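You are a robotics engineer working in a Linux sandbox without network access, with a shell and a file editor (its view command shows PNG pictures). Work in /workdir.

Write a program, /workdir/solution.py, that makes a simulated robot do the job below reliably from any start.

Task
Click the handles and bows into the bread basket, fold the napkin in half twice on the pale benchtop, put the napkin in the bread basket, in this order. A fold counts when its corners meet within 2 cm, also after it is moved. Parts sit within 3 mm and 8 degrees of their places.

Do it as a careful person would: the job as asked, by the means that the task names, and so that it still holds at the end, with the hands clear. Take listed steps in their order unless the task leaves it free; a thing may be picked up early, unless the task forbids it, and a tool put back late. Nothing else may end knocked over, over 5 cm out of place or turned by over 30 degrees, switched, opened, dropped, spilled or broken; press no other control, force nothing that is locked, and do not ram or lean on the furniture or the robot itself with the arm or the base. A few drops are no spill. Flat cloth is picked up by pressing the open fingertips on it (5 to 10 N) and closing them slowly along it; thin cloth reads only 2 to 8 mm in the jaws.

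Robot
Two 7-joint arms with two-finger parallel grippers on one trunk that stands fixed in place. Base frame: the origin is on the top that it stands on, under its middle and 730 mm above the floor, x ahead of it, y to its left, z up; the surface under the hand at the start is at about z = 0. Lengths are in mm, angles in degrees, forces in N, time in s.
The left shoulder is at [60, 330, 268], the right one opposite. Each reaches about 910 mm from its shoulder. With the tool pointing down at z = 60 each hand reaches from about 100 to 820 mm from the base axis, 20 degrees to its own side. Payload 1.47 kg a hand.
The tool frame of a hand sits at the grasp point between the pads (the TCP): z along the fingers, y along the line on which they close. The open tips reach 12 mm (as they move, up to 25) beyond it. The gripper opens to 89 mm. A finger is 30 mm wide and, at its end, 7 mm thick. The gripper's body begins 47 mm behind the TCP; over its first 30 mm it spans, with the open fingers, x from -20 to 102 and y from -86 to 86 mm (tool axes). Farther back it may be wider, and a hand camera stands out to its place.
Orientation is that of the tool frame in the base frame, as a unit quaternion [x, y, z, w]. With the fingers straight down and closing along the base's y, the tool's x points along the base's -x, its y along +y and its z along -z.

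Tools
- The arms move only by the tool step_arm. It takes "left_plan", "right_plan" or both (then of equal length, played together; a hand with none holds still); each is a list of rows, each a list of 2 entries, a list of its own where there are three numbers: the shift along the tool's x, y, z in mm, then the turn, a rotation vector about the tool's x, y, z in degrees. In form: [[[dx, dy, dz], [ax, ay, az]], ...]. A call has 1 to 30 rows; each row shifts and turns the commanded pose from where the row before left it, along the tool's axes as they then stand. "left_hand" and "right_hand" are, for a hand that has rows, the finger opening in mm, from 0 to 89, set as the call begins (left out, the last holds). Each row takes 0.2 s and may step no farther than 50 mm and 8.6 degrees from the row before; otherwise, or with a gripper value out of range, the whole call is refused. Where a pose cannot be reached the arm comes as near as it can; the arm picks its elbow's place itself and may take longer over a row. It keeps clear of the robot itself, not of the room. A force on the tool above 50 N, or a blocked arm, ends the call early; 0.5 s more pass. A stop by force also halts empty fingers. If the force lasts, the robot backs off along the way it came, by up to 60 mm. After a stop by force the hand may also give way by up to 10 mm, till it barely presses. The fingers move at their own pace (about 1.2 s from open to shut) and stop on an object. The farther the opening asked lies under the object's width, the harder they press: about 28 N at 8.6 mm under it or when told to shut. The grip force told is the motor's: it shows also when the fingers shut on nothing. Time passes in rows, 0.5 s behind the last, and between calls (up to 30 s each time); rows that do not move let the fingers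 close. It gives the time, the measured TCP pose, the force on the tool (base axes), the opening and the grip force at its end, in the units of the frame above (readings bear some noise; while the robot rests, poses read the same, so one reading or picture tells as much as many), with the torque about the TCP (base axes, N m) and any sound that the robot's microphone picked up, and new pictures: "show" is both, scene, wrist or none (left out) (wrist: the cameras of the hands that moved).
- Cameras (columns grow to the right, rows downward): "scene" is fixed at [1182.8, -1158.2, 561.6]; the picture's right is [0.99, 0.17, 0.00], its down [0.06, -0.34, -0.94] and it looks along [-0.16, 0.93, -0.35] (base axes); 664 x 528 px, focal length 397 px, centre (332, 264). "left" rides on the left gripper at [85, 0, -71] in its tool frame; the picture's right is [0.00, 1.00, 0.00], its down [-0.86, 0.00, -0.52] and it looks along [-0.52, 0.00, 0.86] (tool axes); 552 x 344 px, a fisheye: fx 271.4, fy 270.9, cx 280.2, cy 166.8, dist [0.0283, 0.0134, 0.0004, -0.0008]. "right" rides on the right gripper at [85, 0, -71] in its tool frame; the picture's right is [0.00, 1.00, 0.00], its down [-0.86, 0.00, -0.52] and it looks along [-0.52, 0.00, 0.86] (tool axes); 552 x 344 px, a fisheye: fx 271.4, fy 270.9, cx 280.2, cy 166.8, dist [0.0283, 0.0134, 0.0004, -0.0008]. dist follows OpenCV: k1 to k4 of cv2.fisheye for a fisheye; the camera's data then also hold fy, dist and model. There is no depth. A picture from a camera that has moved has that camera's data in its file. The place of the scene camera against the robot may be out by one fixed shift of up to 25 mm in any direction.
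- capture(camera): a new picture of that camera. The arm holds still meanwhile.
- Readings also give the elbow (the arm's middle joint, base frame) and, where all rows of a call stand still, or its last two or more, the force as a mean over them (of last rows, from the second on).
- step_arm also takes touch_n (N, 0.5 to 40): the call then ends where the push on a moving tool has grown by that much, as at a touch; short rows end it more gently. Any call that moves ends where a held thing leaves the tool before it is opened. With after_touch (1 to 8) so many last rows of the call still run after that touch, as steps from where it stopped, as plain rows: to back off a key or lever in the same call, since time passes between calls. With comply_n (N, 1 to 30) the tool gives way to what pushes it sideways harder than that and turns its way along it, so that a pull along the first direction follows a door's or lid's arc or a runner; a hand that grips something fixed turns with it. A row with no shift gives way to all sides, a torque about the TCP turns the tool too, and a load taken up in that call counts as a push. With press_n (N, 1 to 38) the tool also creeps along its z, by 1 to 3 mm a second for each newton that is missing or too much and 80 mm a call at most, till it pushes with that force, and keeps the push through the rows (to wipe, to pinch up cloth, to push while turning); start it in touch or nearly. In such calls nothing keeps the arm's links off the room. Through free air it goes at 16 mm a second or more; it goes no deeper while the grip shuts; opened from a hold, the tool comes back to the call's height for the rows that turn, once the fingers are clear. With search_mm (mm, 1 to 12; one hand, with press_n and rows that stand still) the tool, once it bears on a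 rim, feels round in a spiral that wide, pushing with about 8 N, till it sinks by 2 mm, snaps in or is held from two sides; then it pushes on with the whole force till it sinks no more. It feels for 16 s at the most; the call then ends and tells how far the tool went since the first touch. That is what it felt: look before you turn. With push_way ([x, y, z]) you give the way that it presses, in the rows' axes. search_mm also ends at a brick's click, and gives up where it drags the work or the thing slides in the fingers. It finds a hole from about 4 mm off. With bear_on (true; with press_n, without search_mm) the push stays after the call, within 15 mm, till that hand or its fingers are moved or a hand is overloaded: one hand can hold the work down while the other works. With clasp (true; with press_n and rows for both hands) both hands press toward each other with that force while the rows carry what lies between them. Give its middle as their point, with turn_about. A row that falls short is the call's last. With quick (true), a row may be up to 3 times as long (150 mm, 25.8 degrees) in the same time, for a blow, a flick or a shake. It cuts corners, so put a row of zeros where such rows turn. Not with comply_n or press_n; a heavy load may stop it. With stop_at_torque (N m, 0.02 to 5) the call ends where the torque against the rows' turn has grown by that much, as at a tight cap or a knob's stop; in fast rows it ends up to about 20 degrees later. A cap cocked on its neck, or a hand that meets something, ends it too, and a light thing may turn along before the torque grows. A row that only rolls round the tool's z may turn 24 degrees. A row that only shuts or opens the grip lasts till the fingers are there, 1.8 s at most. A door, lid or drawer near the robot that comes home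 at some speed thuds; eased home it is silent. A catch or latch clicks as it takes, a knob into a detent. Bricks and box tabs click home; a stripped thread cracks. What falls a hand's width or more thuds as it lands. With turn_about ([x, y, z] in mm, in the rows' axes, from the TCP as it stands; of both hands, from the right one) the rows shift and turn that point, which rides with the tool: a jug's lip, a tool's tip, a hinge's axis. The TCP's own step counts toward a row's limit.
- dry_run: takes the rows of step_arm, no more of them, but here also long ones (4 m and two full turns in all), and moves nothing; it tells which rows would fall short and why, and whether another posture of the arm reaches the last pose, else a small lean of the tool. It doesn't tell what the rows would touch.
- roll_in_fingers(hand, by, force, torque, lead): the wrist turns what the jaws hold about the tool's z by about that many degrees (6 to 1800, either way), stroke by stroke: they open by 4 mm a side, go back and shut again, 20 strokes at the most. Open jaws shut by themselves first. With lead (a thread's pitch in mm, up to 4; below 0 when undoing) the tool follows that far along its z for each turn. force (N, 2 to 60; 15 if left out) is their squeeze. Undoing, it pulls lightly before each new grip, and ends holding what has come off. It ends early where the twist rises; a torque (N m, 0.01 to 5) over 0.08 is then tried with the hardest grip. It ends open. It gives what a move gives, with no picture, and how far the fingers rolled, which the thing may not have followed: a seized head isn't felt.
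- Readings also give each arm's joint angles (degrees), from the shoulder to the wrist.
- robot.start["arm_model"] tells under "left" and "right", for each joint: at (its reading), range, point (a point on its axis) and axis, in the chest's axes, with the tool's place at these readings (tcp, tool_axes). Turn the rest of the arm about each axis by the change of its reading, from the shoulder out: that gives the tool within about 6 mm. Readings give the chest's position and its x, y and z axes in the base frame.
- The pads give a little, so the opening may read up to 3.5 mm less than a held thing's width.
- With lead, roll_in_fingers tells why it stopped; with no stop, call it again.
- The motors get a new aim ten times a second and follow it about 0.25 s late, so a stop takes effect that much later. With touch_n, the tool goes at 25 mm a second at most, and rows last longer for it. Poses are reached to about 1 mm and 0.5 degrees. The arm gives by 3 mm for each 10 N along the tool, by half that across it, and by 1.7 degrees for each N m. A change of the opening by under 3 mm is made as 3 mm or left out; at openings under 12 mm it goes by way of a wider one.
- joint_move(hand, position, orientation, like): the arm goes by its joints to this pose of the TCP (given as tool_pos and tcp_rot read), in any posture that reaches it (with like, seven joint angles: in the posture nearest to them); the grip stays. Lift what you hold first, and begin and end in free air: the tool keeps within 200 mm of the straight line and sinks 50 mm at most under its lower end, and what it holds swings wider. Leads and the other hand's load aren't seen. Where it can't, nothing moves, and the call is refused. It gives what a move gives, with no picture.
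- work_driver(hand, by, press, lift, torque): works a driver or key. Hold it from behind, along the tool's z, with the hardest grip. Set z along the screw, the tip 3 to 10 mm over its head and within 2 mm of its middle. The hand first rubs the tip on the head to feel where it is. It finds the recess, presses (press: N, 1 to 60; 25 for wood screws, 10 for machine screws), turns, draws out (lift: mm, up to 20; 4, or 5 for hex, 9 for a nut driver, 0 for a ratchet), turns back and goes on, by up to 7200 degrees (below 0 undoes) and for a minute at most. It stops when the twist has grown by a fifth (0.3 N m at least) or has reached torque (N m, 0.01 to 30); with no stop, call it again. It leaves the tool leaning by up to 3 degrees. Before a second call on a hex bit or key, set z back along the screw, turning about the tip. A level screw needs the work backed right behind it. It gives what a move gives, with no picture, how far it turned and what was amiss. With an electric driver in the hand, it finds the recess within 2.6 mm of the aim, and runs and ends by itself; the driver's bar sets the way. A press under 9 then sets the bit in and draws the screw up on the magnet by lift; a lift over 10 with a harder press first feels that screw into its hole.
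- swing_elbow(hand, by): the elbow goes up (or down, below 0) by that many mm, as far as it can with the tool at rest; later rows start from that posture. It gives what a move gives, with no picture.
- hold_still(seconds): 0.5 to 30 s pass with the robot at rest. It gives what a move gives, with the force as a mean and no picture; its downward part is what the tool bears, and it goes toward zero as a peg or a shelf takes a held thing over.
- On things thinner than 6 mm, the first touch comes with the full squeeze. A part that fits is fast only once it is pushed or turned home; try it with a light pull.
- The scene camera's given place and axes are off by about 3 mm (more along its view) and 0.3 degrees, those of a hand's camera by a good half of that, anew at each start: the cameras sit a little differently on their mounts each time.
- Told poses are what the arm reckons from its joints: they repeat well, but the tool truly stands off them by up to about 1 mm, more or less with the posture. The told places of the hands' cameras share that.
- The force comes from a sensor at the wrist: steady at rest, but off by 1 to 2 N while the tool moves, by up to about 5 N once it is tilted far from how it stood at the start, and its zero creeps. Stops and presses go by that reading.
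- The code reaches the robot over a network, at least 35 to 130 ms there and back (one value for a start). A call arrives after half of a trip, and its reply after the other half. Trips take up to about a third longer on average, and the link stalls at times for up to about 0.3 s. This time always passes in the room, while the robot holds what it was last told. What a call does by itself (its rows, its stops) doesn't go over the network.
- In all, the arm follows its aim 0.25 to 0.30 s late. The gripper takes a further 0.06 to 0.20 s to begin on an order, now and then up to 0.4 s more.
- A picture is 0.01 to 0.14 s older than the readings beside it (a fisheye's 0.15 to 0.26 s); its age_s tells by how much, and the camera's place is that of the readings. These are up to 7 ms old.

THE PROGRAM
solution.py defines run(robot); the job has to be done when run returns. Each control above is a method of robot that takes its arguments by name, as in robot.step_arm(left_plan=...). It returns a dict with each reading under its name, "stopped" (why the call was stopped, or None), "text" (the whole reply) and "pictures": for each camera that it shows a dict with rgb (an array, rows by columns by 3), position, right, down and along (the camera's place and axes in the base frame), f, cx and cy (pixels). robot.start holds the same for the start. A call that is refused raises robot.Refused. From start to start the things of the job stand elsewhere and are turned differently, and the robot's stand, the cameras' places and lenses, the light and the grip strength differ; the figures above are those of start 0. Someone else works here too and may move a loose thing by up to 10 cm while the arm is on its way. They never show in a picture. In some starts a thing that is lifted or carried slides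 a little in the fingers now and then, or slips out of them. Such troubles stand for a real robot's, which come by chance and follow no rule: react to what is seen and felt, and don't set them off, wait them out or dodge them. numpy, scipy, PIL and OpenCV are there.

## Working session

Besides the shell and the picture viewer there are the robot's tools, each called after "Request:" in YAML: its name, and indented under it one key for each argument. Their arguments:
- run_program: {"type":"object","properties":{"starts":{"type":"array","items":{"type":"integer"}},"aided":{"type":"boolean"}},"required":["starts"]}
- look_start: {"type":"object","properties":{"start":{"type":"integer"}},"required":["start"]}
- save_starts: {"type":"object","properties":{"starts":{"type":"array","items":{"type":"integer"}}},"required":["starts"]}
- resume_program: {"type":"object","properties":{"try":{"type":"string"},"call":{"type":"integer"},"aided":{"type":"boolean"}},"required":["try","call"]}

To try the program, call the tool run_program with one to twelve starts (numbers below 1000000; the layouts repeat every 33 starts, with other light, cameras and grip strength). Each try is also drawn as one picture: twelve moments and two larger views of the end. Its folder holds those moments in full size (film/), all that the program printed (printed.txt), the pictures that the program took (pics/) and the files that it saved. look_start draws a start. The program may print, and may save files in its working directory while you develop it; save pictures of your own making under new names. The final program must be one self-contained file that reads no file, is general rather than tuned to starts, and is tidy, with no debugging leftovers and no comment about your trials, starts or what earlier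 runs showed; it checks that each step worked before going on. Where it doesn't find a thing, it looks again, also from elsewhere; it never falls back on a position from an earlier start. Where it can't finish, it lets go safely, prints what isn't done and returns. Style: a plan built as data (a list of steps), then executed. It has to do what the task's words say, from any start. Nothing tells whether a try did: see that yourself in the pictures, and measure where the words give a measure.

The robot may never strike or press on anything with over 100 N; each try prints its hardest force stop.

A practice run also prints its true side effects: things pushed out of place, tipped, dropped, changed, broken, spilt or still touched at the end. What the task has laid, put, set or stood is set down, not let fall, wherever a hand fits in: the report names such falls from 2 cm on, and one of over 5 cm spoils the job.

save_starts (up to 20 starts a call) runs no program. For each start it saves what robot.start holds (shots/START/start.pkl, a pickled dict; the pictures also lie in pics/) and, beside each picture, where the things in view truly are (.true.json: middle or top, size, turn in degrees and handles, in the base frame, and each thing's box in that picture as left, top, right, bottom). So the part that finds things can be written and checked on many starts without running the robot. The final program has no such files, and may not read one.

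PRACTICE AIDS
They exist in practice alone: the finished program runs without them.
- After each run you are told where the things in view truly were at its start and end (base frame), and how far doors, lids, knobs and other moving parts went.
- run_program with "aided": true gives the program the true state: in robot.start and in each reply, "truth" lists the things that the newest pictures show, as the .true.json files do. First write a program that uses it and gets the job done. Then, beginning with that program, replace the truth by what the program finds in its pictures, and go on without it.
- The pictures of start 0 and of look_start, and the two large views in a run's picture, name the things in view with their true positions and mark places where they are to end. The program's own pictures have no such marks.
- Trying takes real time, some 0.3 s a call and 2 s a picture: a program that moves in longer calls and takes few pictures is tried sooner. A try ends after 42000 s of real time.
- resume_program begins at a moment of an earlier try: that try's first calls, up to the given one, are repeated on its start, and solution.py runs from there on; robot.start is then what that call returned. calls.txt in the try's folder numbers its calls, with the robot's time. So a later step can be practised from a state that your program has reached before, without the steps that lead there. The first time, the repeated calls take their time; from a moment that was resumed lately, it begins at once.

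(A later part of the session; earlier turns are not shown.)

```bash
cd /workdir && cat src/k_parts.py
```

```text
# ---------------------------------------------------------------- handling the handles and bows

MOST_LEAN = 63            # of the hand
FIRM = 4                  # the cost of a grip that just bears setting a part in
RESTS = {66: 0, 78: 0, 90: 1, 100: 10, 180: 30}      # the tilts at which a bow may be let go on the bench, with their costs
SIDE_GRIP = Pose(np.array([0, 18, 12]), pointing(-90, 40))      # the hand, in the frame of a bow that it takes up from its side


def lying(p, yaw, roll):
    """The pose of a bow that lies on the bench."""
    R = turn([0, 0, yaw]) @ turn([roll, 0, 0])
    return Pose(at_height(p, 1.5 - (BOW @ R[2]).min()), R)


def both_ways(pose):
    """A part's pose and the one that looks the same."""
    return [pose, turned(pose, [0, 0, 180])]


def sinkage(kind, pose):
    """How much too low the hand is at a pose to keep off the bench, open or shut on a part."""
    points = np.vstack([hand_points(kind.opening), hand_points(kind.width)])
    return (np.where(points[:, 2] > 0, 0.5, 10) - pose.to_base(points)[:, 2]).max()


def awkwardness(kind, pose, boxes):
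    """The cost of the hand's lean at a pose; endless where it would touch something, open or shut on a part."""
    lean = tilt(-pose.R[:, 2])
    if lean > MOST_LEAN or sinkage(kind, pose) > 0 or min(room(pose, opening, boxes) for opening in (kind.opening, kind.width)) < 1.2:
        return np.inf
    return (lean / 35) ** 2


def put_pose(kind, held, target, boxes):
    """The cost and the pose with which a hand brings a part to a target, or as close above it as the bench lets it."""
    pose = target.carrying(held.inverse())
    drop = max(0, sinkage(kind, pose) + 0.1)
    pose = pose.shifted(drop * UP)
    return (drop / 5) ** 2 + awkwardness(kind, pose, boxes) if drop < 14 else np.inf, pose


def grips(kind, part):
    """The poses in which a hand can close on a part, with costs that rise as less of it lies squarely on the pads."""
    line = part.R[:, 0]
    if kind is HANDLE:
        askew = [(part.R @ turn([0, angle, 0])[:, 0], 2) for angle in (20, -20)]
    elif kind is BOW_STEM:
        askew = [(part.R @ way(angle), 0) for angle in range(30, 180, 30)]
    else:
        askew = [(at_height(line, 0), FIRM)] + [(turn([0, 0, angle]) @ line, FIRM + 2) for angle in (20, -20)]
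    frames = [(part.R, 0)] + [(bending(line, other) @ part.R, more) for other, more in askew if unit(other) @ line < 0.99]
    tips = hand_points(kind.width)[:30]
    for (frame, more), flip, roll in itertools.product(frames, (0, 180), range(-kind.most_roll, kind.most_roll + 1, 10)):
        R = frame @ turn([0, 0, flip]) @ turn([roll, 0, 0]) @ pointing(90)
        across, _, along = (kind.face @ part.R.T @ R).T
        for aside, back in kind.holds if tilt(-R[:, 2]) < MOST_LEAN else ():
            share = np.mean((np.abs(across + aside) < 14) & (along < back - 1))
            pose = Pose(part.to_base(kind.grip) - R @ [aside, 0, tip_depth(kind.width) - back], R)
            if share > 0.25 and (kind is not BOW_STEM or part.to_own(pose.to_base(tips))[:, 2].max() < -4.5):
                yield more + 2 / share - 2 + (aside / 13) ** 4, pose


def trial_spots(kind):
    """Shifts along and across the rim at which to try a part's pegs, the likeliest first."""
    grid = 2.2 * np.array([(i + j % 2 / 2, 0.87 * j) for i in range(-4, 5) for j in range(-4, 5)])
    return sorted((spot for spot in grid if norm(spot / kind.doubt) <= 1), key=lambda spot: norm(spot / kind.doubt))


class PartsWork:
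    """Takes the handles and bows to their seats and clicks them in."""

    def __init__(self, scene):
        self.scene, self.rig = scene, scene.rig
        self.arm = self.held = self.kind = None      # the hand that holds a part, and the part's pose in its tool frame
        self.firm = False                            # whether that grip is meant for the seat
        self.laid = []                               # where a bow was last let go
        self.failed = []                             # the arms and poses with which a move went wrong

    # ---- planning

    def strain(self, arm, pose, back=UP):
        """The cost of coming up to a pose; it is higher where that has gone wrong before."""
        start = pose.shifted(20 * back)
        failures = sum(one is arm and norm(other.p - pose.p) < 20 and norm(turn_of(other.R.T @ pose.R)) < 15 for one, other in self.failed)
        return arm.strain(start.lifted_to(LOW_TRAVEL_Z), start, pose) + 4 * failures if failures < 3 else np.inf

    def ways(self, kind, part, seat):
        """The costs of taking a part to its seat, or a bow to some place on the bench; with the hand's poses on the way."""
        seated = [(0, target, self.rig.boxes) for target in both_ways(self.scene.basket.carrying(seat.place)) if kind is seat.kind]
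        laid = [(8 + cost, target, ()) for roll, cost in RESTS.items() for target in both_ways(lying(part.p, 0, roll)) if kind is not HANDLE]
        best = {}
        for cost, grip in cheapest(grips(kind, part)):
            lean, held = awkwardness(kind, grip, self.rig.boxes), grip.inverse().carrying(part)
            for more, target, boxes in seated * int(cost < FIRM) + laid if np.isfinite(lean) else ():
                key = grip.R.tobytes(), target.R.tobytes(), bool(boxes)
                if tilt(-target.R @ held.R[2]) < MOST_LEAN and cost + lean + more < best.get(key, [np.inf])[0]:
                    putting, put = put_pose(kind, held, target, boxes)
                    option = cost + lean + more + putting, [grip, put] if boxes else [grip]
                    best[key] = min(best.get(key, option), option, key=lambda option: option[0])
        return best.values()

    def plan(self, part, seat):
        """The cost of the next move of a part, and how it is held, by which arm and at which poses."""
        def with_arms(poses):
            return [(sum(map(self.strain, (arm, arm), poses, (-poses[0].R[:, 2], UP))), (arm, poses)) for arm in self.rig.arms]

        self.scene.mark(without=part)
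        for more, kind in [(0, seat.kind)] + [(50, BOW_STEM)] * (seat.kind is TWINE_BOW):
            for cost, (arm, poses) in best_first(self.ways(kind, part, seat), with_arms):
                return cost + more, kind, arm, poses
        return np.inf, None, None, None

    def put_pose(self, target):
        """The cost and the pose with which the hand brings the held part to a target."""
        rough = [put_pose(self.kind, self.held, pose, self.rig.boxes) for pose in both_ways(target)]
        return next(best_first(rough, lambda pose: [(self.strain(self.arm, pose), pose)]), (np.inf, None))

    def free_spots(self, *arms):
        """A few free places on the bench, well in from its edge, that suit some arms."""
        own = np.array([(u, depth, 0) for u in range(-520, 521, 40) for depth in range(80, 500, 40)])
        spots = self.rig.bench.to_base(own)
        free = np.min([box.distance(spots) for box in self.rig.boxes], 0)
        costs = sum((apart(spots, arm.base) / 100 - 4.7) ** 2 for arm in arms)
        costs += (np.maximum(0, 130 - free) / 30) ** 2 + (np.maximum(0, 220 - own[:, 1]) / 50) ** 2
        chosen = []
        for spot in spots[np.argsort(costs + 1000 * (free < 55))]:
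            if len(chosen) < 4 and all(apart(spot, other) > 90 for other in chosen):
                chosen.append(spot)
        return chosen

    def stages(self, seat):
        """Yields places, with the hand's poses, at which to lay the held bow so that it can best go on to its seat."""
        goals = both_ways(self.scene.basket.carrying(seat.place))
        taker = min(self.rig.arms, key=lambda arm: min(self.strain(arm, goal.carrying(SIDE_GRIP)) for goal in goals))

        def with_rests(place):
            return [(more + cost, (place[0], pose)) for roll, more in RESTS.items() for cost, pose in [self.put_pose(lying(*place, roll))]]

        places = itertools.product(self.free_spots(self.arm, taker), range(0, 360, 30))
        rough = [(min(30, self.strain(taker, grip) + awkwardness(TWINE_BOW, grip, self.rig.boxes)), place)
                 for place in places for grip in [lying(*place, 90).carrying(SIDE_GRIP).shifted(12 * UP)]]
        return (option for _, option in best_first(rough, with_rests))

    # ---- moves

    def approach(self, arm, pose, back, beyond=0, **options):
        """Comes up to a pose against the way of back, feeling its way; gives how far short it stopped."""
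        rig = self.rig
        start = pose.shifted(20 * back)
        if not rig.try_travel(arm, start, pose):
            raise Setback(f"the {arm.name} arm can't get there")
        rig.reach(arm, start.lifted_to(max(start.p[2] + 10, 115)), **options)
        if not rig.glide(arm, start, stride=5, touch_n=6):
            rig.reach(arm, start)
            rig.glide(arm, pose.shifted(-beyond * back), stride=3, touch_n=3)
        return (arm.pose.p - pose.p) @ back

    def take(self, part, kind, arm, poses):
        rig, grip = self.rig, poses[0]
        self.failed.append((arm, grip))
        if self.approach(arm, grip, -grip.R[:, 2], opening=kind.opening) > 4:
            raise Setback(f"the fingers met something on their way to the {kind.name}")
        rig.wait(arm, 1, opening=0)
        self.arm, self.kind, self.held, self.firm = arm, kind, arm.pose.inverse().carrying(part), len(poses) > 1
        if not self.holds():
            self.release()
            raise Setback(f"the fingers missed the {kind.name}")
        self.failed.pop()
        arm.hang = 50 * (kind is HANDLE)
        rig.glide(arm, arm.pose.shifted(20 * UP), stride=5)
        rig.rise(arm)

    def holds(self):
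        return self.arm is not None and 0.7 * self.kind.width < self.arm.opening < self.kind.width + 5

    def check_held(self):
        if not self.holds():
            raise Setback(f"the {self.kind.name} has slipped")

    def measure(self):
        """Looks whether the bow has slid in the fingers; what the camera can tell is the part across its line of sight."""
        self.check_held()
        if self.kind is TWINE_BOW:
            tool, view = self.arm.pose, self.rig.see(self.arm)
            bow = tool.carrying(Pose(self.held.p * [1, 0, 1], self.held.R))
            sight = unit(bow.p - view.eye.p)
            shifts = np.array([0.7 * sight, tool.R[:, 1], 4 * np.cross(sight, tool.R[:, 1])])
            bow, match = fit_bow([BowSight(view, bow.p, self.arm.opening)], bow, shifts, (2, 2, 2), 300, trust=6)
            self.held = tool.inverse().carrying(bow)
            self.firm &= match > 170

    def release(self):
        arm, kind, rig = self.arm, self.kind, self.rig
        for _ in range(3):
            rig.wait(arm, 2, opening=kind.opening)
            if arm.opening > kind.opening - 4:
                break
        self.arm, arm.hang = None, 0
        rig.glide(arm, arm.pose.shifted(25 * UP), stride=8)
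        rig.rise(arm)

    def lay(self, stages):
        """Sets what the hand holds down at the first of some places that it gets to."""
        for place, pose in itertools.islice(stages, 4):
            with contextlib.suppress(Setback):
                self.approach(self.arm, pose, UP, beyond=4)
                break
        else:
            raise Setback(f"there is no place to set the {self.kind.name} down")
        self.laid = [place] * (self.arm.opening > 2 and self.kind is not HANDLE)
        self.release()

    def seat_pose(self, seat):
        return self.put_pose(self.scene.basket.carrying(seat.place))[1] if self.firm else None

    def insert(self, seat):
        """Brings the held part over its seat as that stands now, and feels its pegs into the holes."""
        arm, pose = self.arm, self.seat_pose(seat)
        if pose is not None:
            self.scene.find_seat(seat, arm, heading(pose.R[:, 1]) - 90)
            self.measure()
            pose = self.seat_pose(seat)
        if pose is None:
            raise Setback(f"the {arm.name} hand can't bring the {seat.name} to its seat")
        self.failed.append((arm, pose))
        self.rig.snapped = False
        across = self.scene.basket.R @ seat.across
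        if not self.feel_in(pose, np.array([np.cross(UP, across), across])):
            self.firm = seat.kind is HANDLE
            raise Setback(f"the {seat.name} does not go into its holes")
        self.failed.pop()

    def feel_in(self, pose, axes):
        """Dabs the pegs on the rim, spot by spot, till they sink; tells whether they did."""
        rig, arm = self.rig, self.arm

        def sinks(spot):
            nonlocal rim
            hover = max(rim, pose.p[2] + PEG_LENGTH) + 2.5
            rig.glide(arm, arm.pose.lifted_to(hover), pose.shifted(spot @ axes).lifted_to(hover), stride=10)
            rig.glide(arm, arm.pose.lifted_to(rim - 7), stride=2, touch_n=4)
            self.check_held()
            rim = max(rim, arm.pose.p[2])
            return arm.pose.p[2] < rim - 5

        self.approach(arm, pose.shifted(6 * axes[0]), UP, beyond=6)      # beside the holes, to feel how high the rim is
        self.check_held()
        rim = arm.pose.p[2]
        for spot in trial_spots(self.kind) if rim > pose.p[2] - 4 else ():
            beyond = spot + [0, 4.5 * np.sign(spot[1])]      # if they sink there too, they are past the rim's edge
            if rig.snapped or sinks(spot) and (abs(spot[1]) < 2.5 or not sinks(beyond) and sinks(spot)):
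                return True
        return False

    def press(self, arm, *pushes):
        """Pushes down till something clicks, giving way sideways so that it can't jam, and eases off again."""
        rig, down, height = self.rig, (-UP @ arm.pose.R).tolist(), arm.pose.p[2]
        for push in pushes:
            if not rig.snapped and arm.pose.p[2] > height - 10:
                rig.wait(arm, 10, press_n=push, comply_n=2, push_way=down)
        rig.wait(arm, 5, press_n=2, comply_n=1, push_way=down)

    def check_square(self, seat):
        """Makes sure that a bow stands straight in its hole, for once clicked it can't be turned; else it counts as loose."""
        scene, part = self.scene, self.scene.basket.carrying(seat.place)
        if not any(norm(bow.p - part.p) < 6 and abs(bow.R[:, 0] @ part.R[:, 1]) < 0.07 and tilt(bow.R[:, 2]) < 15
                   for bow in scene.look_at_bows(part.p, 200)):
            scene.filled.remove(seat)
            self.laid = [part.p]
            raise Setback(f"the {seat.name} does not stand in line")

    def press_home(self, seat):
        """Presses on a part that stands loosely in its seat, with the shut fingertips."""
        scene, rig = self.scene, self.rig
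        scene.find_basket()
        if seat.kind is TWINE_BOW:
            self.check_square(seat)
        part = scene.basket.carrying(seat.place)
        scene.mark(without=part)
        top, yaw = part.to_base(seat.kind.grip) + 5 * UP, heading(part.R[:, 0])
        options = []
        for arm, quarter in itertools.product(rig.arms, range(4)):
            R = arm.easiest(top + 25 * UP, yaw + 90 * quarter).R
            pose = Pose(top - tip_depth(0) * R[:, 2], R)
            options.append((self.strain(arm, pose) + tilt(-R[:, 2]) / 3 + np.where(room(pose, 0, rig.boxes) < 3, np.inf, 0), arm, pose))
        for _, arm, pose in cheapest(options)[:1]:
            if -3 < self.approach(arm, pose, UP, beyond=5, opening=0) < 15:
                self.press(arm, 22, 38, 38)
            rig.rise(arm)

    # ---- steps

    def fetch_handle(self, seat):
        scene = self.scene
        if not scene.racked:
            raise Setback("no handle is left on the board")
        scene.find_board(arms=[self.plan(scene.board.carrying(scene.racked[0]), seat)[2] or self.rig.arms[0]])
        part = scene.board.carrying(scene.racked[0])
        cost, *how = self.plan(part, seat)
        if not np.isfinite(cost):
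            raise Setback("no hand gets at the handle")
        self.take(part, *how)
        scene.racked.pop(0)

    def fetch_bow(self, seat):
        scene = self.scene
        if not self.laid:
            scene.find_bows()
            self.laid = [min(scene.bows, key=lambda bow: self.plan(bow, seat)[0]).p]
        near = [bow for bow in scene.look_at_bows(self.laid.pop(), 200) if any(bow is loose for loose in scene.bows)]
        plans = cheapest((*self.plan(bow, seat), bow) for bow in near)
        if not plans:
            raise Setback("no hand gets at the bow" if near else "the bow is not where it was")
        _, *how, bow = plans[0]
        self.take(bow, *how)
        scene.bows = [other for other in scene.bows if other is not bow]
        scene.mark()
        self.measure()

    def set_in(self, seat):
        """A bow is set down and taken anew till it is held in a grip in which it can go into its seat."""
        for _ in range(4):
            if not self.holds():
                (self.fetch_handle if seat.kind is HANDLE else self.fetch_bow)(seat)
            if seat.kind is HANDLE or self.seat_pose(seat) is not None:
                break
            self.lay(self.stages(seat))
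        else:
            raise Setback(f"no grip is found for the {seat.name}")
        self.insert(seat)
        if seat.kind is HANDLE:
            self.press(self.arm, 25)
        self.release()
        self.scene.filled.append(seat)

    def click_in(self, seat):
        if seat not in self.scene.filled:
            self.set_in(seat)
        if not self.rig.snapped:
            self.press_home(seat)
        self.scene.mark()

    def check_clicked(self, seat):
        if not self.rig.snapped:
            raise Setback(f"the {seat.name} has not clicked")

    def let_go(self):
        """Sets down whatever is between the fingers, and takes the hands up."""
        arm = self.arm
        if arm is not None and arm.opening > 2:
            self.lay((spot, arm.easiest(spot + 30 * UP, heading(spot - arm.base))) for spot in self.free_spots(arm))
        self.arm = None
        for arm in self.rig.arms:
            arm.hang = 0
            self.rig.rise(arm)

    def recover(self):
        """Goes on with a part that is still held well; else frees the hand and looks where the part went."""
        if self.holds():
            self.rig.rise(self.arm)
        else:
            lost = [at_height(self.arm.pose.p, 0)] if self.arm else []
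            self.let_go()
            for place in lost:
                self.scene.look_at_bows(place, 320)
```

Request:
resume_program:
  try: "102_start113"
  call: 67
  aided: true

```text
start 113: the program ran to its end; ended at 277 s after 118 calls; force stops 0; side effects: bb handle1 is still touched; picture: runs/103_start113/film.png
truly, at the start (base frame, mm): rope handle middle [344.0, -665.0, 44.0], turned 103.0 degrees; rope handle middle [333.0, -616.0, 44.0], turned 103.0 degrees; twine bow middle [238.0, -565.0, 14.0], turned -91.0 degrees; twine bow middle [249.0, -427.0, 10.0], turned -38.0 degrees; twine bow middle [326.0, -432.0, 19.0], turned 169.0 degrees; napkin middle [72.0, -180.0, 13.0], its own corners [[213.0, -233.0, 9.0], [148.0, -230.0, 1.0], [-28.0, -67.0, 1.0], [51.0, -247.0, 1.0]], 30% lying open; pale benchtop top [70.0, -220.0, 0.0], turned 90.0 degrees; bread basket top [255.0, 90.0, 5.0], turned 90.0 degrees; lantern foot middle [-215.0, -665.0, 83.0], turned 90.0 degrees; bread basket middle [255.0, 90.0, 23.0], turned 90.0 degrees; handle board middle [319.0, -558.0, 11.0], turned 103.0 degrees; dyed twine ball middle [-275.0, -785.0, 34.0], turned -50.0 degrees; wound flower pot middle [-215.0, -515.0, 38.0], turned 90.0 degrees
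truly, at the end (base frame, mm): rope handle middle [344.0, -665.0, 44.0], turned 103.0 degrees; rope handle middle [254.0, 207.0, 77.0], turned 90.0 degrees; twine bow middle [238.0, -565.0, 14.0], turned -91.0 degrees; twine bow middle [249.0, -427.0, 10.0], turned -38.0 degrees; twine bow middle [326.0, -432.0, 19.0], turned 169.0 degrees; napkin middle [72.0, -180.0, 13.0], its own corners [[213.0, -233.0, 9.0], [148.0, -230.0, 1.0], [-28.0, -67.0, 1.0], [51.0, -247.0, 1.0]], 30% lying open; pale benchtop top [70.0, -220.0, 0.0], turned 90.0 degrees; bread basket top [254.0, 87.0, 5.0], turned 90.0 degrees; bread basket middle [254.0, 87.0, 23.0], turned 90.0 degrees; dyed twine ball middle [-155.0, 345.0, 31.0], turned -50.0 degrees
[255.3 207.5 116.1]
[[-0.7,0.2,2.1],[-1.2,-0.6,5.8],[-0.8,0.6,1.1],[-0.2,-0.6,5.4],[-1.2,-0.3,1.5],[-0.0,-1.2,1.4],[-0.0,-1.4,5.6],[0.1,-1.7,5.9],[0.8,-1.1,1.5],[-0.0,-0.6,0.8],[0.9,-1.0,1.4],[1.4,-0.6,0.7]]
c [-0.3 -0.9]
1.0 (1, 0) [[1.0,0.1,1.8],[0.9,-0.2,5.7],[0.9,0.1,9.8]] False
1.0 (0, 1) [[-0.2,2.6,0.0],[0.3,-0.4,5.5],[0.4,0.4,9.9]] False
1.4 (1, 0) [[2.1,0.7,0.4],[1.7,-0.3,1.0],[1.5,-0.5,1.2]] False
1.4 (0, 1) [[-0.5,2.8,0.3],[-0.0,-0.5,5.4],[-0.0,-0.3,10.1]] False
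1.9 (1, 0) [[3.6,0.6,0.2],[1.7,0.2,2.6],[1.4,0.2,10.1]] False
1.9 (0, 1) [[0.1,3.1,0.3],[1.0,1.7,1.6],[1.1,1.7,1.8]] False
```

```bash
cd /workdir && cat src/a_head.py src/b_geom.py src/c_arm.py
```

```text
"""Clicks the handles and bows into the bread basket, folds the napkin twice and lays it in.

Lengths are in mm, angles in degrees, forces in N; places are in the robot's base frame.
"""
import contextlib
import functools
import itertools
from typing import Callable, NamedTuple

import cv2
import numpy as np
from scipy import cluster, ndimage, optimize
from scipy.spatial.transform import Rotation

# ---------------------------------------------------------------- geometry

UP = np.array([0.0, 0.0, 1.0])


class Setback(Exception):
    """A try at a step went wrong; the step may be tried again."""


def unit(v):
    v = np.asarray(v, float)
    return v / (np.linalg.norm(v, axis=-1, keepdims=True) + 1e-12)


def norm(v):
    return np.linalg.norm(v, axis=-1)


def way(yaw):
    """The level unit vector of a heading."""
    return np.array([np.cos(np.radians(yaw)), np.sin(np.radians(yaw)), 0.0])


def heading(v):
    return float(np.degrees(np.arctan2(v[1], v[0])))


def wrap(angle, period=360.0):
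    return (angle + period / 2) % period - period / 2


def at_height(p, z):
    return np.array([p[0], p[1], z], float)


def apart(a, b):
    """The level distance between points."""
    return norm(np.asarray(a)[..., :2] - np.asarray(b)[..., :2])


def turn(vector):
    """The matrix of a rotation vector in degrees."""
    return cv2.Rodrigues(np.radians(np.asarray(vector, float)))[0]


def turn_of(matrix):
    return Rotation.from_matrix(matrix).as_rotvec(degrees=True)


def bending(one, other):
    """The least turn that takes one direction to another."""
    return Rotation.align_vectors([other], [one])[0].as_matrix()


def pointing(yaw, lean=0.0):
    """Tool axes with the fingers down, the camera looking toward yaw and the tips leaning that way."""
    return turn([0, 0, yaw]) @ turn([0, 180 - lean, 0])


class Pose(NamedTuple):
    p: np.ndarray
    R: np.ndarray

    def shifted(self, by):
        return Pose(self.p + by, self.R)

    def lifted_to(self, z):
        return Pose(at_height(self.p, z), self.R)

    def to_base(self, points):
        return self.p + np.asarray(points, float) @ self.R.T

    def to_own(self, points):
        return (np.asarray(points, float) - self.p) @ self.R

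    def carrying(self, other):
        """The pose, in the base frame, of what has the pose other in this frame."""
        return Pose(self.to_base(other.p), self.R @ other.R)

    def inverse(self):
        return Pose(-self.p @ self.R, self.R.T)


def level(p, yaw):
    return Pose(np.asarray(p, float), turn([0, 0, yaw]))


def turned(pose, vector):
    """The pose turned about its own axes."""
    return Pose(pose.p, pose.R @ turn(vector))


def tilt(vector):
    """The angle between a unit vector and the upright."""
    return float(np.degrees(np.arccos(np.clip(vector[2], -1, 1))))


def cheapest(options):
    """Options, given with their costs, in the order of these; without those of endless cost."""
    return sorted((option for option in options if np.isfinite(option[0])), key=lambda option: option[0])


def best_first(rough, refine):
    """Yields what refine makes of rough options, with the costs, cheapest first, refining no more than is needed."""
    rough, ready = cheapest(rough), []
    while rough or ready:
        if rough and (not ready or rough[0][0] + 2 < ready[0][0]):
            cost, option = rough.pop(0)
            ready = cheapest(ready + [(cost + more, refined) for more, refined in refine(option)])
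        else:
            yield ready.pop(0)


# ---------------------------------------------------------------- arms

STILL = [[0, 0, 0], [0, 0, 0]]
WIDE = 89                 # the full opening
WRIST = 247               # from the TCP back to the wrist's last bend
TRAVEL_Z = 190            # height of the TCP above which nothing on the bench is in the way
LOW_TRAVEL_Z = 150        # the same where the arm can't get that high
BENCH_DEPTH = 800
WALL_GAP = 90             # what joints keep from the wall behind the bench
SIGHT = 18                # how far the middle of a hand's clear view leans from the fingers' way
PARK_YAW = {"left": -15, "right": 200}      # from the bench's length
POST = np.array([[0, 0, 30, 55], [0, 0, 100, 55]] + [[-0.27 * z, 0, 100 + z, 45] for z in range(75, 500, 75)])
HAND = np.array([[0, 0, -110, 42], [0, 45, -65, 25], [0, -45, -65, 25], [78, 0, -80, 38], [0, 0, 0, 25]])


def between(*poses):
    """The poses with others put in between, so that no step is long."""
    steps = [poses[0]]
    for a, b in zip(poses, poses[1:]):
        spin = turn_of(a.R.T @ b.R)
        count = int(max(norm(b.p - a.p) / 130, norm(spin) / 50)) + 1
        steps += [Pose(a.p + (b.p - a.p) * i / count, a.R @ turn(spin * i / count)) for i in range(1, count)] + [b]
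    return steps


def gap(balls, others):
    """The least room between two sets of balls, given as rows of x, y, z and radius."""
    return (norm(balls[:, None, :3] - others[:, :3]) - balls[:, None, 3] - others[:, 3]).min()


def cylinder(radius, *heights):
    return np.array([radius * way(angle) + z * UP for angle in range(0, 360, 30) for z in heights])


def in_a_row(*shifts):
    return [(shift, 0) for shift in shifts]


def tip_depth(opening):
    """How far the fingertips reach beyond the TCP."""
    return float(np.interp(opening, [0, 15, 30, 45, 55, 70, 89], [24.6, 25.4, 25, 23.7, 22.1, 18.9, 12.6]))


@functools.cache
def hand_points(opening):
    """Points on the hand's outside in the tool frame, from the fingertips back to the wrist."""
    half, tip = opening / 2, tip_depth(opening)
    edge = [(15, half, tip), (15, half + 7.5, tip), (15, half + 7.5, tip - 8), (15, half + 8, tip - 16), (15, half + 9, tip - 26),
            (15, half + 12, tip - 37), (15, half + 19, tip - 46), (15, half + 28, tip - 58),
            (20, 56 + opening / 3, -47), (20, 25, -47), (20, 56 + opening / 3, -80)]
    fingers = [(x * a, y * b, z) for x, y, z in edge for a in (-1, -0.5, 0, 0.5, 1) for b in (-1, 1)]
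    camera = [(x, y, z) for x in (45, 60, 75, 90, 102) for y in (-22, 0, 22) for z in (-47, -90)]
    return np.vstack([fingers, camera, cylinder(42, -100, -125, -150, -175, -200)])


class Box(NamedTuple):
    pose: Pose
    half: tuple

    def distance(self, points):
        beyond = np.abs(self.pose.to_own(points)) - self.half
        return norm(np.maximum(beyond, 0)) + np.minimum(beyond.max(-1), 0)


def room(pose, opening, boxes):
    """How far the hand keeps from some boxes."""
    points = pose.to_base(hand_points(opening))
    return min((box.distance(points).min() for box in boxes if apart(box.pose.p, pose.p) < 400), default=np.inf)


class Arm:
    """The readings and the kinematics of one arm."""

    def __init__(self, rig, name, model, chest):
        self.rig, self.name, self.side = rig, name, 1 if name == "left" else -1
        self.parked = self.stays = False      # stays: it holds something where it is while the other arm works
        self.hang = 0                         # how far what it holds reaches below the fingertips
        self.mount = level([0, 0, 0], 0)      # where its camera truly sits, in the camera's told frame
        self.rest, self.limits = np.radians(model["at"]), np.radians(model["range"])
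        self.points, self.axes = chest.to_base(model["point"]), unit(model["axis"]) @ chest.R.T
        self.tool = chest.carrying(Pose(model["tcp"], Rotation.from_matrix(np.transpose(model["tool_axes"])).as_matrix()))
        self.base, self.sense = at_height(self.points[0], 0), np.sign(self.axes[0, 2])

    def read(self, what):
        return self.rig.reply[f"{self.name}_{what}"]

    @property
    def pose(self):
        return Pose(np.array(self.read("tool_pos")), Rotation.from_quat(self.read("tcp_rot")).as_matrix())

    @property
    def opening(self):
        return self.read("opening")

    @property
    def joints(self):
        return np.radians(self.read("joint angles"))

    @property
    def force(self):
        return np.array(self.rig.reply.get(f"{self.name}_mean force") or self.read("ft_force"))

    def chain(self, q):
        """The tool's pose and the joints' points and axes at these joint angles (radians)."""
        R, t, points, axes = np.eye(3), np.zeros(3), np.empty((7, 3)), np.empty((7, 3))
        for i, vector in enumerate(self.axes * (q - self.rest)[:, None]):
            points[i], axes[i] = R @ self.points[i] + t, R @ self.axes[i]
            R = R @ cv2.Rodrigues(vector)[0]
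            t = points[i] - R @ self.points[i]
        return Pose(t, R).carrying(self.tool), points, axes

    def balls(self, q):
        """Balls that stand for the arm, from its foot to its hand."""
        tool, points, _ = self.chain(q)
        shoulder, elbow, wrist = points[1], points[3], points[4]
        centres = [self.base + 40 * UP, self.base + 150 * UP, shoulder, (shoulder + elbow) / 2, elbow,
                   (2 * elbow + wrist) / 3, (elbow + 2 * wrist) / 3, wrist, points[6], *tool.to_base(HAND[:, :3])]
        return np.c_[centres, [78, 78, 100, 125, 110, 55, 55, 55, 55, *HAND[:, 3]]]

    def solve(self, pose, q):
        """The joint angles that lead from q to a pose; None where it is out of reach that way."""
        low, high = self.limits[:, 0] + 0.1, self.limits[:, 1] - 0.1
        low[3] = 0.72
        for _ in range(20):
            tool, points, axes = self.chain(q)
            error = np.r_[pose.p - tool.p, 200 * cv2.Rodrigues(pose.R @ tool.R.T)[0].ravel()]
            if np.abs(error).max() < 1:
                return q
            ease = np.array([1, 1, 0.3, 1, 1, 1, 1])
            for _ in range(2):
                J = np.vstack([np.cross(axes, tool.p - points).T, 200 * axes.T]) * ease
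                step = ease * (J.T @ np.linalg.solve(J @ J.T + 100 * np.eye(6), error))
                ease = ease * ~((q <= low) & (step < 0) | (q >= high) & (step > 0))
            q = np.clip(q + step / max(1, np.abs(step).max() / 0.6), low, high)
        return None

    def seeds(self, pose):
        """Rough postures for a pose, elbow up: the wrist as usual and, close by, turned over."""
        wrist = pose.p - WRIST * pose.R[:, 2] - self.base
        roll = heading(wrist) - heading(pose.R[:, 1]) - 90
        yield np.radians([self.sense * heading(wrist), 5, 0, 105, 0, 65, self.sense * wrap(roll)])
        for side in (1, -1) if norm(wrist[:2]) < 300 else ():
            yield np.radians([self.sense * heading(wrist), -20, 0, 150, 160 * side, -50,
                              self.sense * wrap(roll + 180) + 15 * side])

    def posture(self, *poses):
        """The strain of going through these poses in the easiest posture, and the joint angles at each."""
        best = np.inf, None
        for q in self.seeds(poses[0]):
            path, stops, least = [], [], 45
            for pose in between(*poses):
                q = self.solve(pose, q)
                least = min(least, -np.inf if q is None else self.rig.leeway(self, q))
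                if least < 0:
                    break
                path.append(q)
                stops += [q] * any(pose is given for given in poses)
            else:
                d = np.abs(np.degrees(path))
                strain = (((d[:, 3] - 100) / 52) ** 4 + (d[:, 2] / 50) ** 2 + (d[:, 4] / 100) ** 2
                          + (np.maximum(0, 35 - d[:, 5]) / 15) ** 2 + (d[:, 6] / 135) ** 4).max() + ((45 - least) / 15) ** 2
                if strain < best[0]:
                    best = strain, stops
        return best

    def strain(self, *poses):
        return self.posture(*poses)[0]

    def above(self, *poses):
        """The pose in free air from which the hand comes down to these poses."""
        overs = [poses[0].lifted_to(max(poses[0].p[2], z)) for z in (TRAVEL_Z + self.hang, TRAVEL_Z, LOW_TRAVEL_Z)]
        return next((over for over in overs if np.isfinite(self.strain(over, *poses))), overs[-1])

    def easiest(self, p, yaw):
        """The pose at a place with the tips leant outward or inward as far as eases the arm."""
        across = np.cross(unit(at_height(p, 0) - self.base), UP)
        poses = {lean: Pose(p, turn(lean * across) @ pointing(yaw)) for lean in (0, 14, 28, 42, -14, -28)}
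        return poses[min(poses, key=lambda lean: self.strain(poses[lean]) + (lean / 25) ** 2)]


class Rig:
    """Moves the two arms and keeps the newest readings."""

    def __init__(self, robot):
        self.robot, self.reply, self.bench = robot, robot.start, None
        self.boxes, self.snapped = [], False      # what stands on the bench; whether a click has been heard
        chest = Pose(np.array(robot.start["chest position"]), np.transpose(robot.start["chest axes"]))
        self.arms = [Arm(self, name, robot.start["arm_model"][name], chest) for name in ("left", "right")]

    def other(self, arm):
        return self.arms[1 - self.arms.index(arm)]

    def call(self, control, **args):
        try:
            self.reply = getattr(self.robot, control)(**args)
        except self.robot.Refused as refusal:
            raise Setback(f"{control} was refused: {refusal}") from None
        self.snapped |= "heard: snap" in self.reply["text"]
        return self.reply

    def leeway(self, arm, q):
        """How far a posture keeps from the other arm's foot; below zero also where it would touch anything else."""
        balls = arm.balls(q)
        if self.bench is not None and self.bench.to_own(balls[4:, :3])[:, 1].max() > BENCH_DEPTH - WALL_GAP:
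            return -1
        low = balls[4:9][balls[4:9, 2] - balls[4:9, 3] < 110]
        if len(low) and min([(low[:, 2] - low[:, 3]).min()] + [(box.distance(low[:, :3]) - low[:, 3]).min() for box in self.boxes]) < 15:
            return -1
        other = self.other(arm)
        if other.stays and gap(balls[2:], other.balls(other.joints)[2:]) < 10:
            return -1
        if gap(balls[4:], POST) < 0 or gap(balls[7:], balls[:3]) < -10:
            return -1
        return gap(balls[4:], balls[:3] + np.r_[other.base - arm.base, 0])

    def strain(self, paths):
        """The strain of taking one arm or both along their poses, in step."""
        total, shapes = 0, []
        for arm, poses in paths.items():
            strain, stops = arm.posture(*poses)
            if stops is None:
                return np.inf
            total += strain
            shapes.append([arm.balls(q) for q in stops])
        least = min(map(gap, *shapes)) if len(shapes) == 2 else np.inf
        return total + (max(0, 25 - least) / 15) ** 2 if least > -5 else np.inf

    def rows(self, paths, stride, swing):
        """The rows that take each arm along its poses, all arms in step."""
        plans = {arm: [] for arm in paths}
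        now = {arm: arm.pose for arm in paths}
        for goals in zip(*paths.values()):
            legs = {arm: (goal.p - now[arm].p, turn_of(now[arm].R.T @ goal.R)) for arm, goal in zip(paths, goals)}
            count = max(int(max(norm(shift) / stride, norm(spin) / swing)) + 1 for shift, spin in legs.values())
            for (arm, (shift, spin)), goal in zip(legs.items(), goals):
                for i in range(count):
                    own = shift @ now[arm].R @ turn(spin * i / count)
                    plans[arm].append([(own / count).tolist(), (spin / count).tolist()])
                now[arm] = goal
        return plans

    def play(self, plans, opening=None, **options):
        """Runs rows; tells why they were stopped, if they were."""
        for first in range(0, max(map(len, plans.values())), 30):
            args = {f"{arm.name}_plan": rows[first:first + 30] for arm, rows in plans.items()}
            if opening is not None:
                args.update({f"{arm.name}_hand": float(opening) for arm in plans})
            for arm in plans:
                arm.parked = False
            if self.call("step_arm", **args, **options)["stopped"]:
                break
        return self.reply["stopped"]

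    def glide_all(self, paths, stride=35, swing=8, **options):
        plans = self.rows(paths, stride, swing)
        return self.play({arm: rows + [STILL] for arm, rows in plans.items()}, **options)

    def glide(self, arm, *poses, **options):
        return self.glide_all({arm: poses}, **options)

    def reach(self, arm, *poses, **options):
        """Glides through free air and makes sure that the tool arrives."""
        stopped = self.glide(arm, *poses, **options)
        if not stopped and norm(arm.pose.p - poses[-1].p) > 1.2:
            stopped = self.glide(arm, poses[-1])
        if stopped or norm(arm.pose.p - poses[-1].p) > 5:
            raise Setback(f"the {arm.name} hand did not get to its place: {stopped or 'out of reach'}")

    def wait(self, arm, rows=1, **options):
        return self.play({arm: [STILL] * rows}, **options)

    def can_glide(self, paths):
        plans = self.rows(paths, 4000, 360)
        text = self.robot.dry_run(**{f"{arm.name}_plan": rows for arm, rows in plans.items()})["text"]
        return "fall short" not in text

    def rise(self, arm):
        """Takes the hand straight up, clear of all that stands on the bench."""
        if arm.pose.p[2] < LOW_TRAVEL_Z - 5:
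            self.glide(arm, arm.above(arm.pose))

    def swing_to(self, arm, pose, *onward):
        """Goes by the joints to a pose in free air, in a posture that suits the onward poses too."""
        stops = arm.posture(pose, *onward)[1]
        if stops is None:
            raise Setback(f"the {arm.name} hand can't reach {pose.p.round()}")
        self.rise(arm)
        arm.parked = False
        for _ in range(8):
            if self.swing(arm, pose, stops[0]) or not any(self.swing(arm, arm.chain(q)[0], q) for q in self.stopovers(arm, stops[0])):
                break
        if norm(arm.pose.p - pose.p) > 10:
            raise Setback(f"the {arm.name} arm finds no way to {pose.p.round()}")

    def swing(self, arm, pose, q):
        """One move by the joints; tells whether the way was free and the robot took it on."""
        other = self.other(arm)
        if min(gap(arm.balls(step)[2:], other.balls(other.joints)[2:]) for step in np.linspace(arm.joints, q, 12)[1:]) < -10:
            return False
        try:
            self.call("joint_move", hand=arm.name, position=pose.p.tolist(),
                      orientation=Rotation.from_matrix(pose.R).as_quat().tolist(), like=np.degrees(q).tolist())
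        except Setback:
            return False
        if self.reply["stopped"]:
            raise Setback(f"the {arm.name} arm was held up: {self.reply['stopped']}")
        return True

    def stopovers(self, arm, goal):
        """Yields postures, safe to go to, in which some of the joints have turned toward a goal."""
        other = self.other(arm)
        for joints, share in itertools.product(([5], [4, 6], [0, 1, 2, 3], range(7)), (1, 0.5)):
            change = share * (goal - arm.joints) * np.isin(range(7), joints)
            if np.abs(change).max() > 0.2 and all(
                    self.leeway(arm, q) > 0 and arm.chain(q)[0].p[2] > LOW_TRAVEL_Z - 10
                    and gap(arm.balls(q)[2:], other.balls(other.joints)[2:]) > 0 for q in arm.joints + np.linspace(0, change, 9)[1:]):
                yield arm.joints + change

    def park(self, arm):
        """Swings the arm out along the bench, away from the work."""
        if not arm.parked and not arm.stays:
            yaw = heading(self.bench.R[:, 0]) + PARK_YAW[arm.name]
            self.swing_to(arm, Pose(arm.base + 590 * way(yaw) + 280 * UP, pointing(yaw + 180)))
            arm.parked = True

    def travel(self, arm, *poses):
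        """Brings the hand over the first of some poses, at a height where it touches nothing."""
        self.park(self.other(arm))
        self.swing_to(arm, arm.above(*poses), *poses)

    def try_travel(self, arm, *poses, onward=()):
        """Travels, if the arm can and then also gets through the poses; tells whether it did."""
        try:
            self.park(self.other(arm))
            stays, self.other(arm).stays = self.other(arm).stays, False
            try:
                self.swing_to(arm, arm.above(*poses), *poses, *onward)
            finally:
                self.other(arm).stays = stays
        except Setback:
            return False
        return self.can_glide({arm: poses})

    def see(self, arm):
        return View(self.robot.capture(camera=arm.name)["pictures"][arm.name], arm.opening, arm.mount)

    def look(self, target, distance, shifts=((0, 0),), arms=None, yaws=range(0, 360, 30), slants=(0, 15, 30, 45)):
        """Views of a target from the easiest pose, with the camera shifted sideways and ahead by each of some amounts."""
        options = []
        for arm, yaw, slant in itertools.product(arms or self.arms, yaws, slants):
            R = pointing(yaw, slant - SIGHT)
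            eye = target + distance * (np.cos(np.radians(slant)) * UP - np.sin(np.radians(slant)) * way(yaw))
            poses = [Pose(eye - R @ CAMERA.p + aside * R[:, 1] + ahead * way(yaw), R) for aside, ahead in shifts]
            if min(room(pose, 0, self.boxes) for pose in poses) < 20:
                continue
            moving = 0.3 * (arm.parked and not self.other(arm).parked) + norm(turn_of(arm.pose.R.T @ R)) / 600
            options.append((arm.strain(*poses) + abs(slant - slants[0]) / 25 + moving, arm, poses))
        for cost, arm, poses in sorted(options, key=lambda option: option[0])[:6]:
            if np.isfinite(cost):
                try:
                    self.travel(arm, *poses)
                    views = []
                    for pose in poses:
                        self.reach(arm, pose, opening=0)
                        views.append(self.see(arm))
                    return views
                except Setback:
                    continue
        raise Setback(f"no hand can look at {target.round()}")
```

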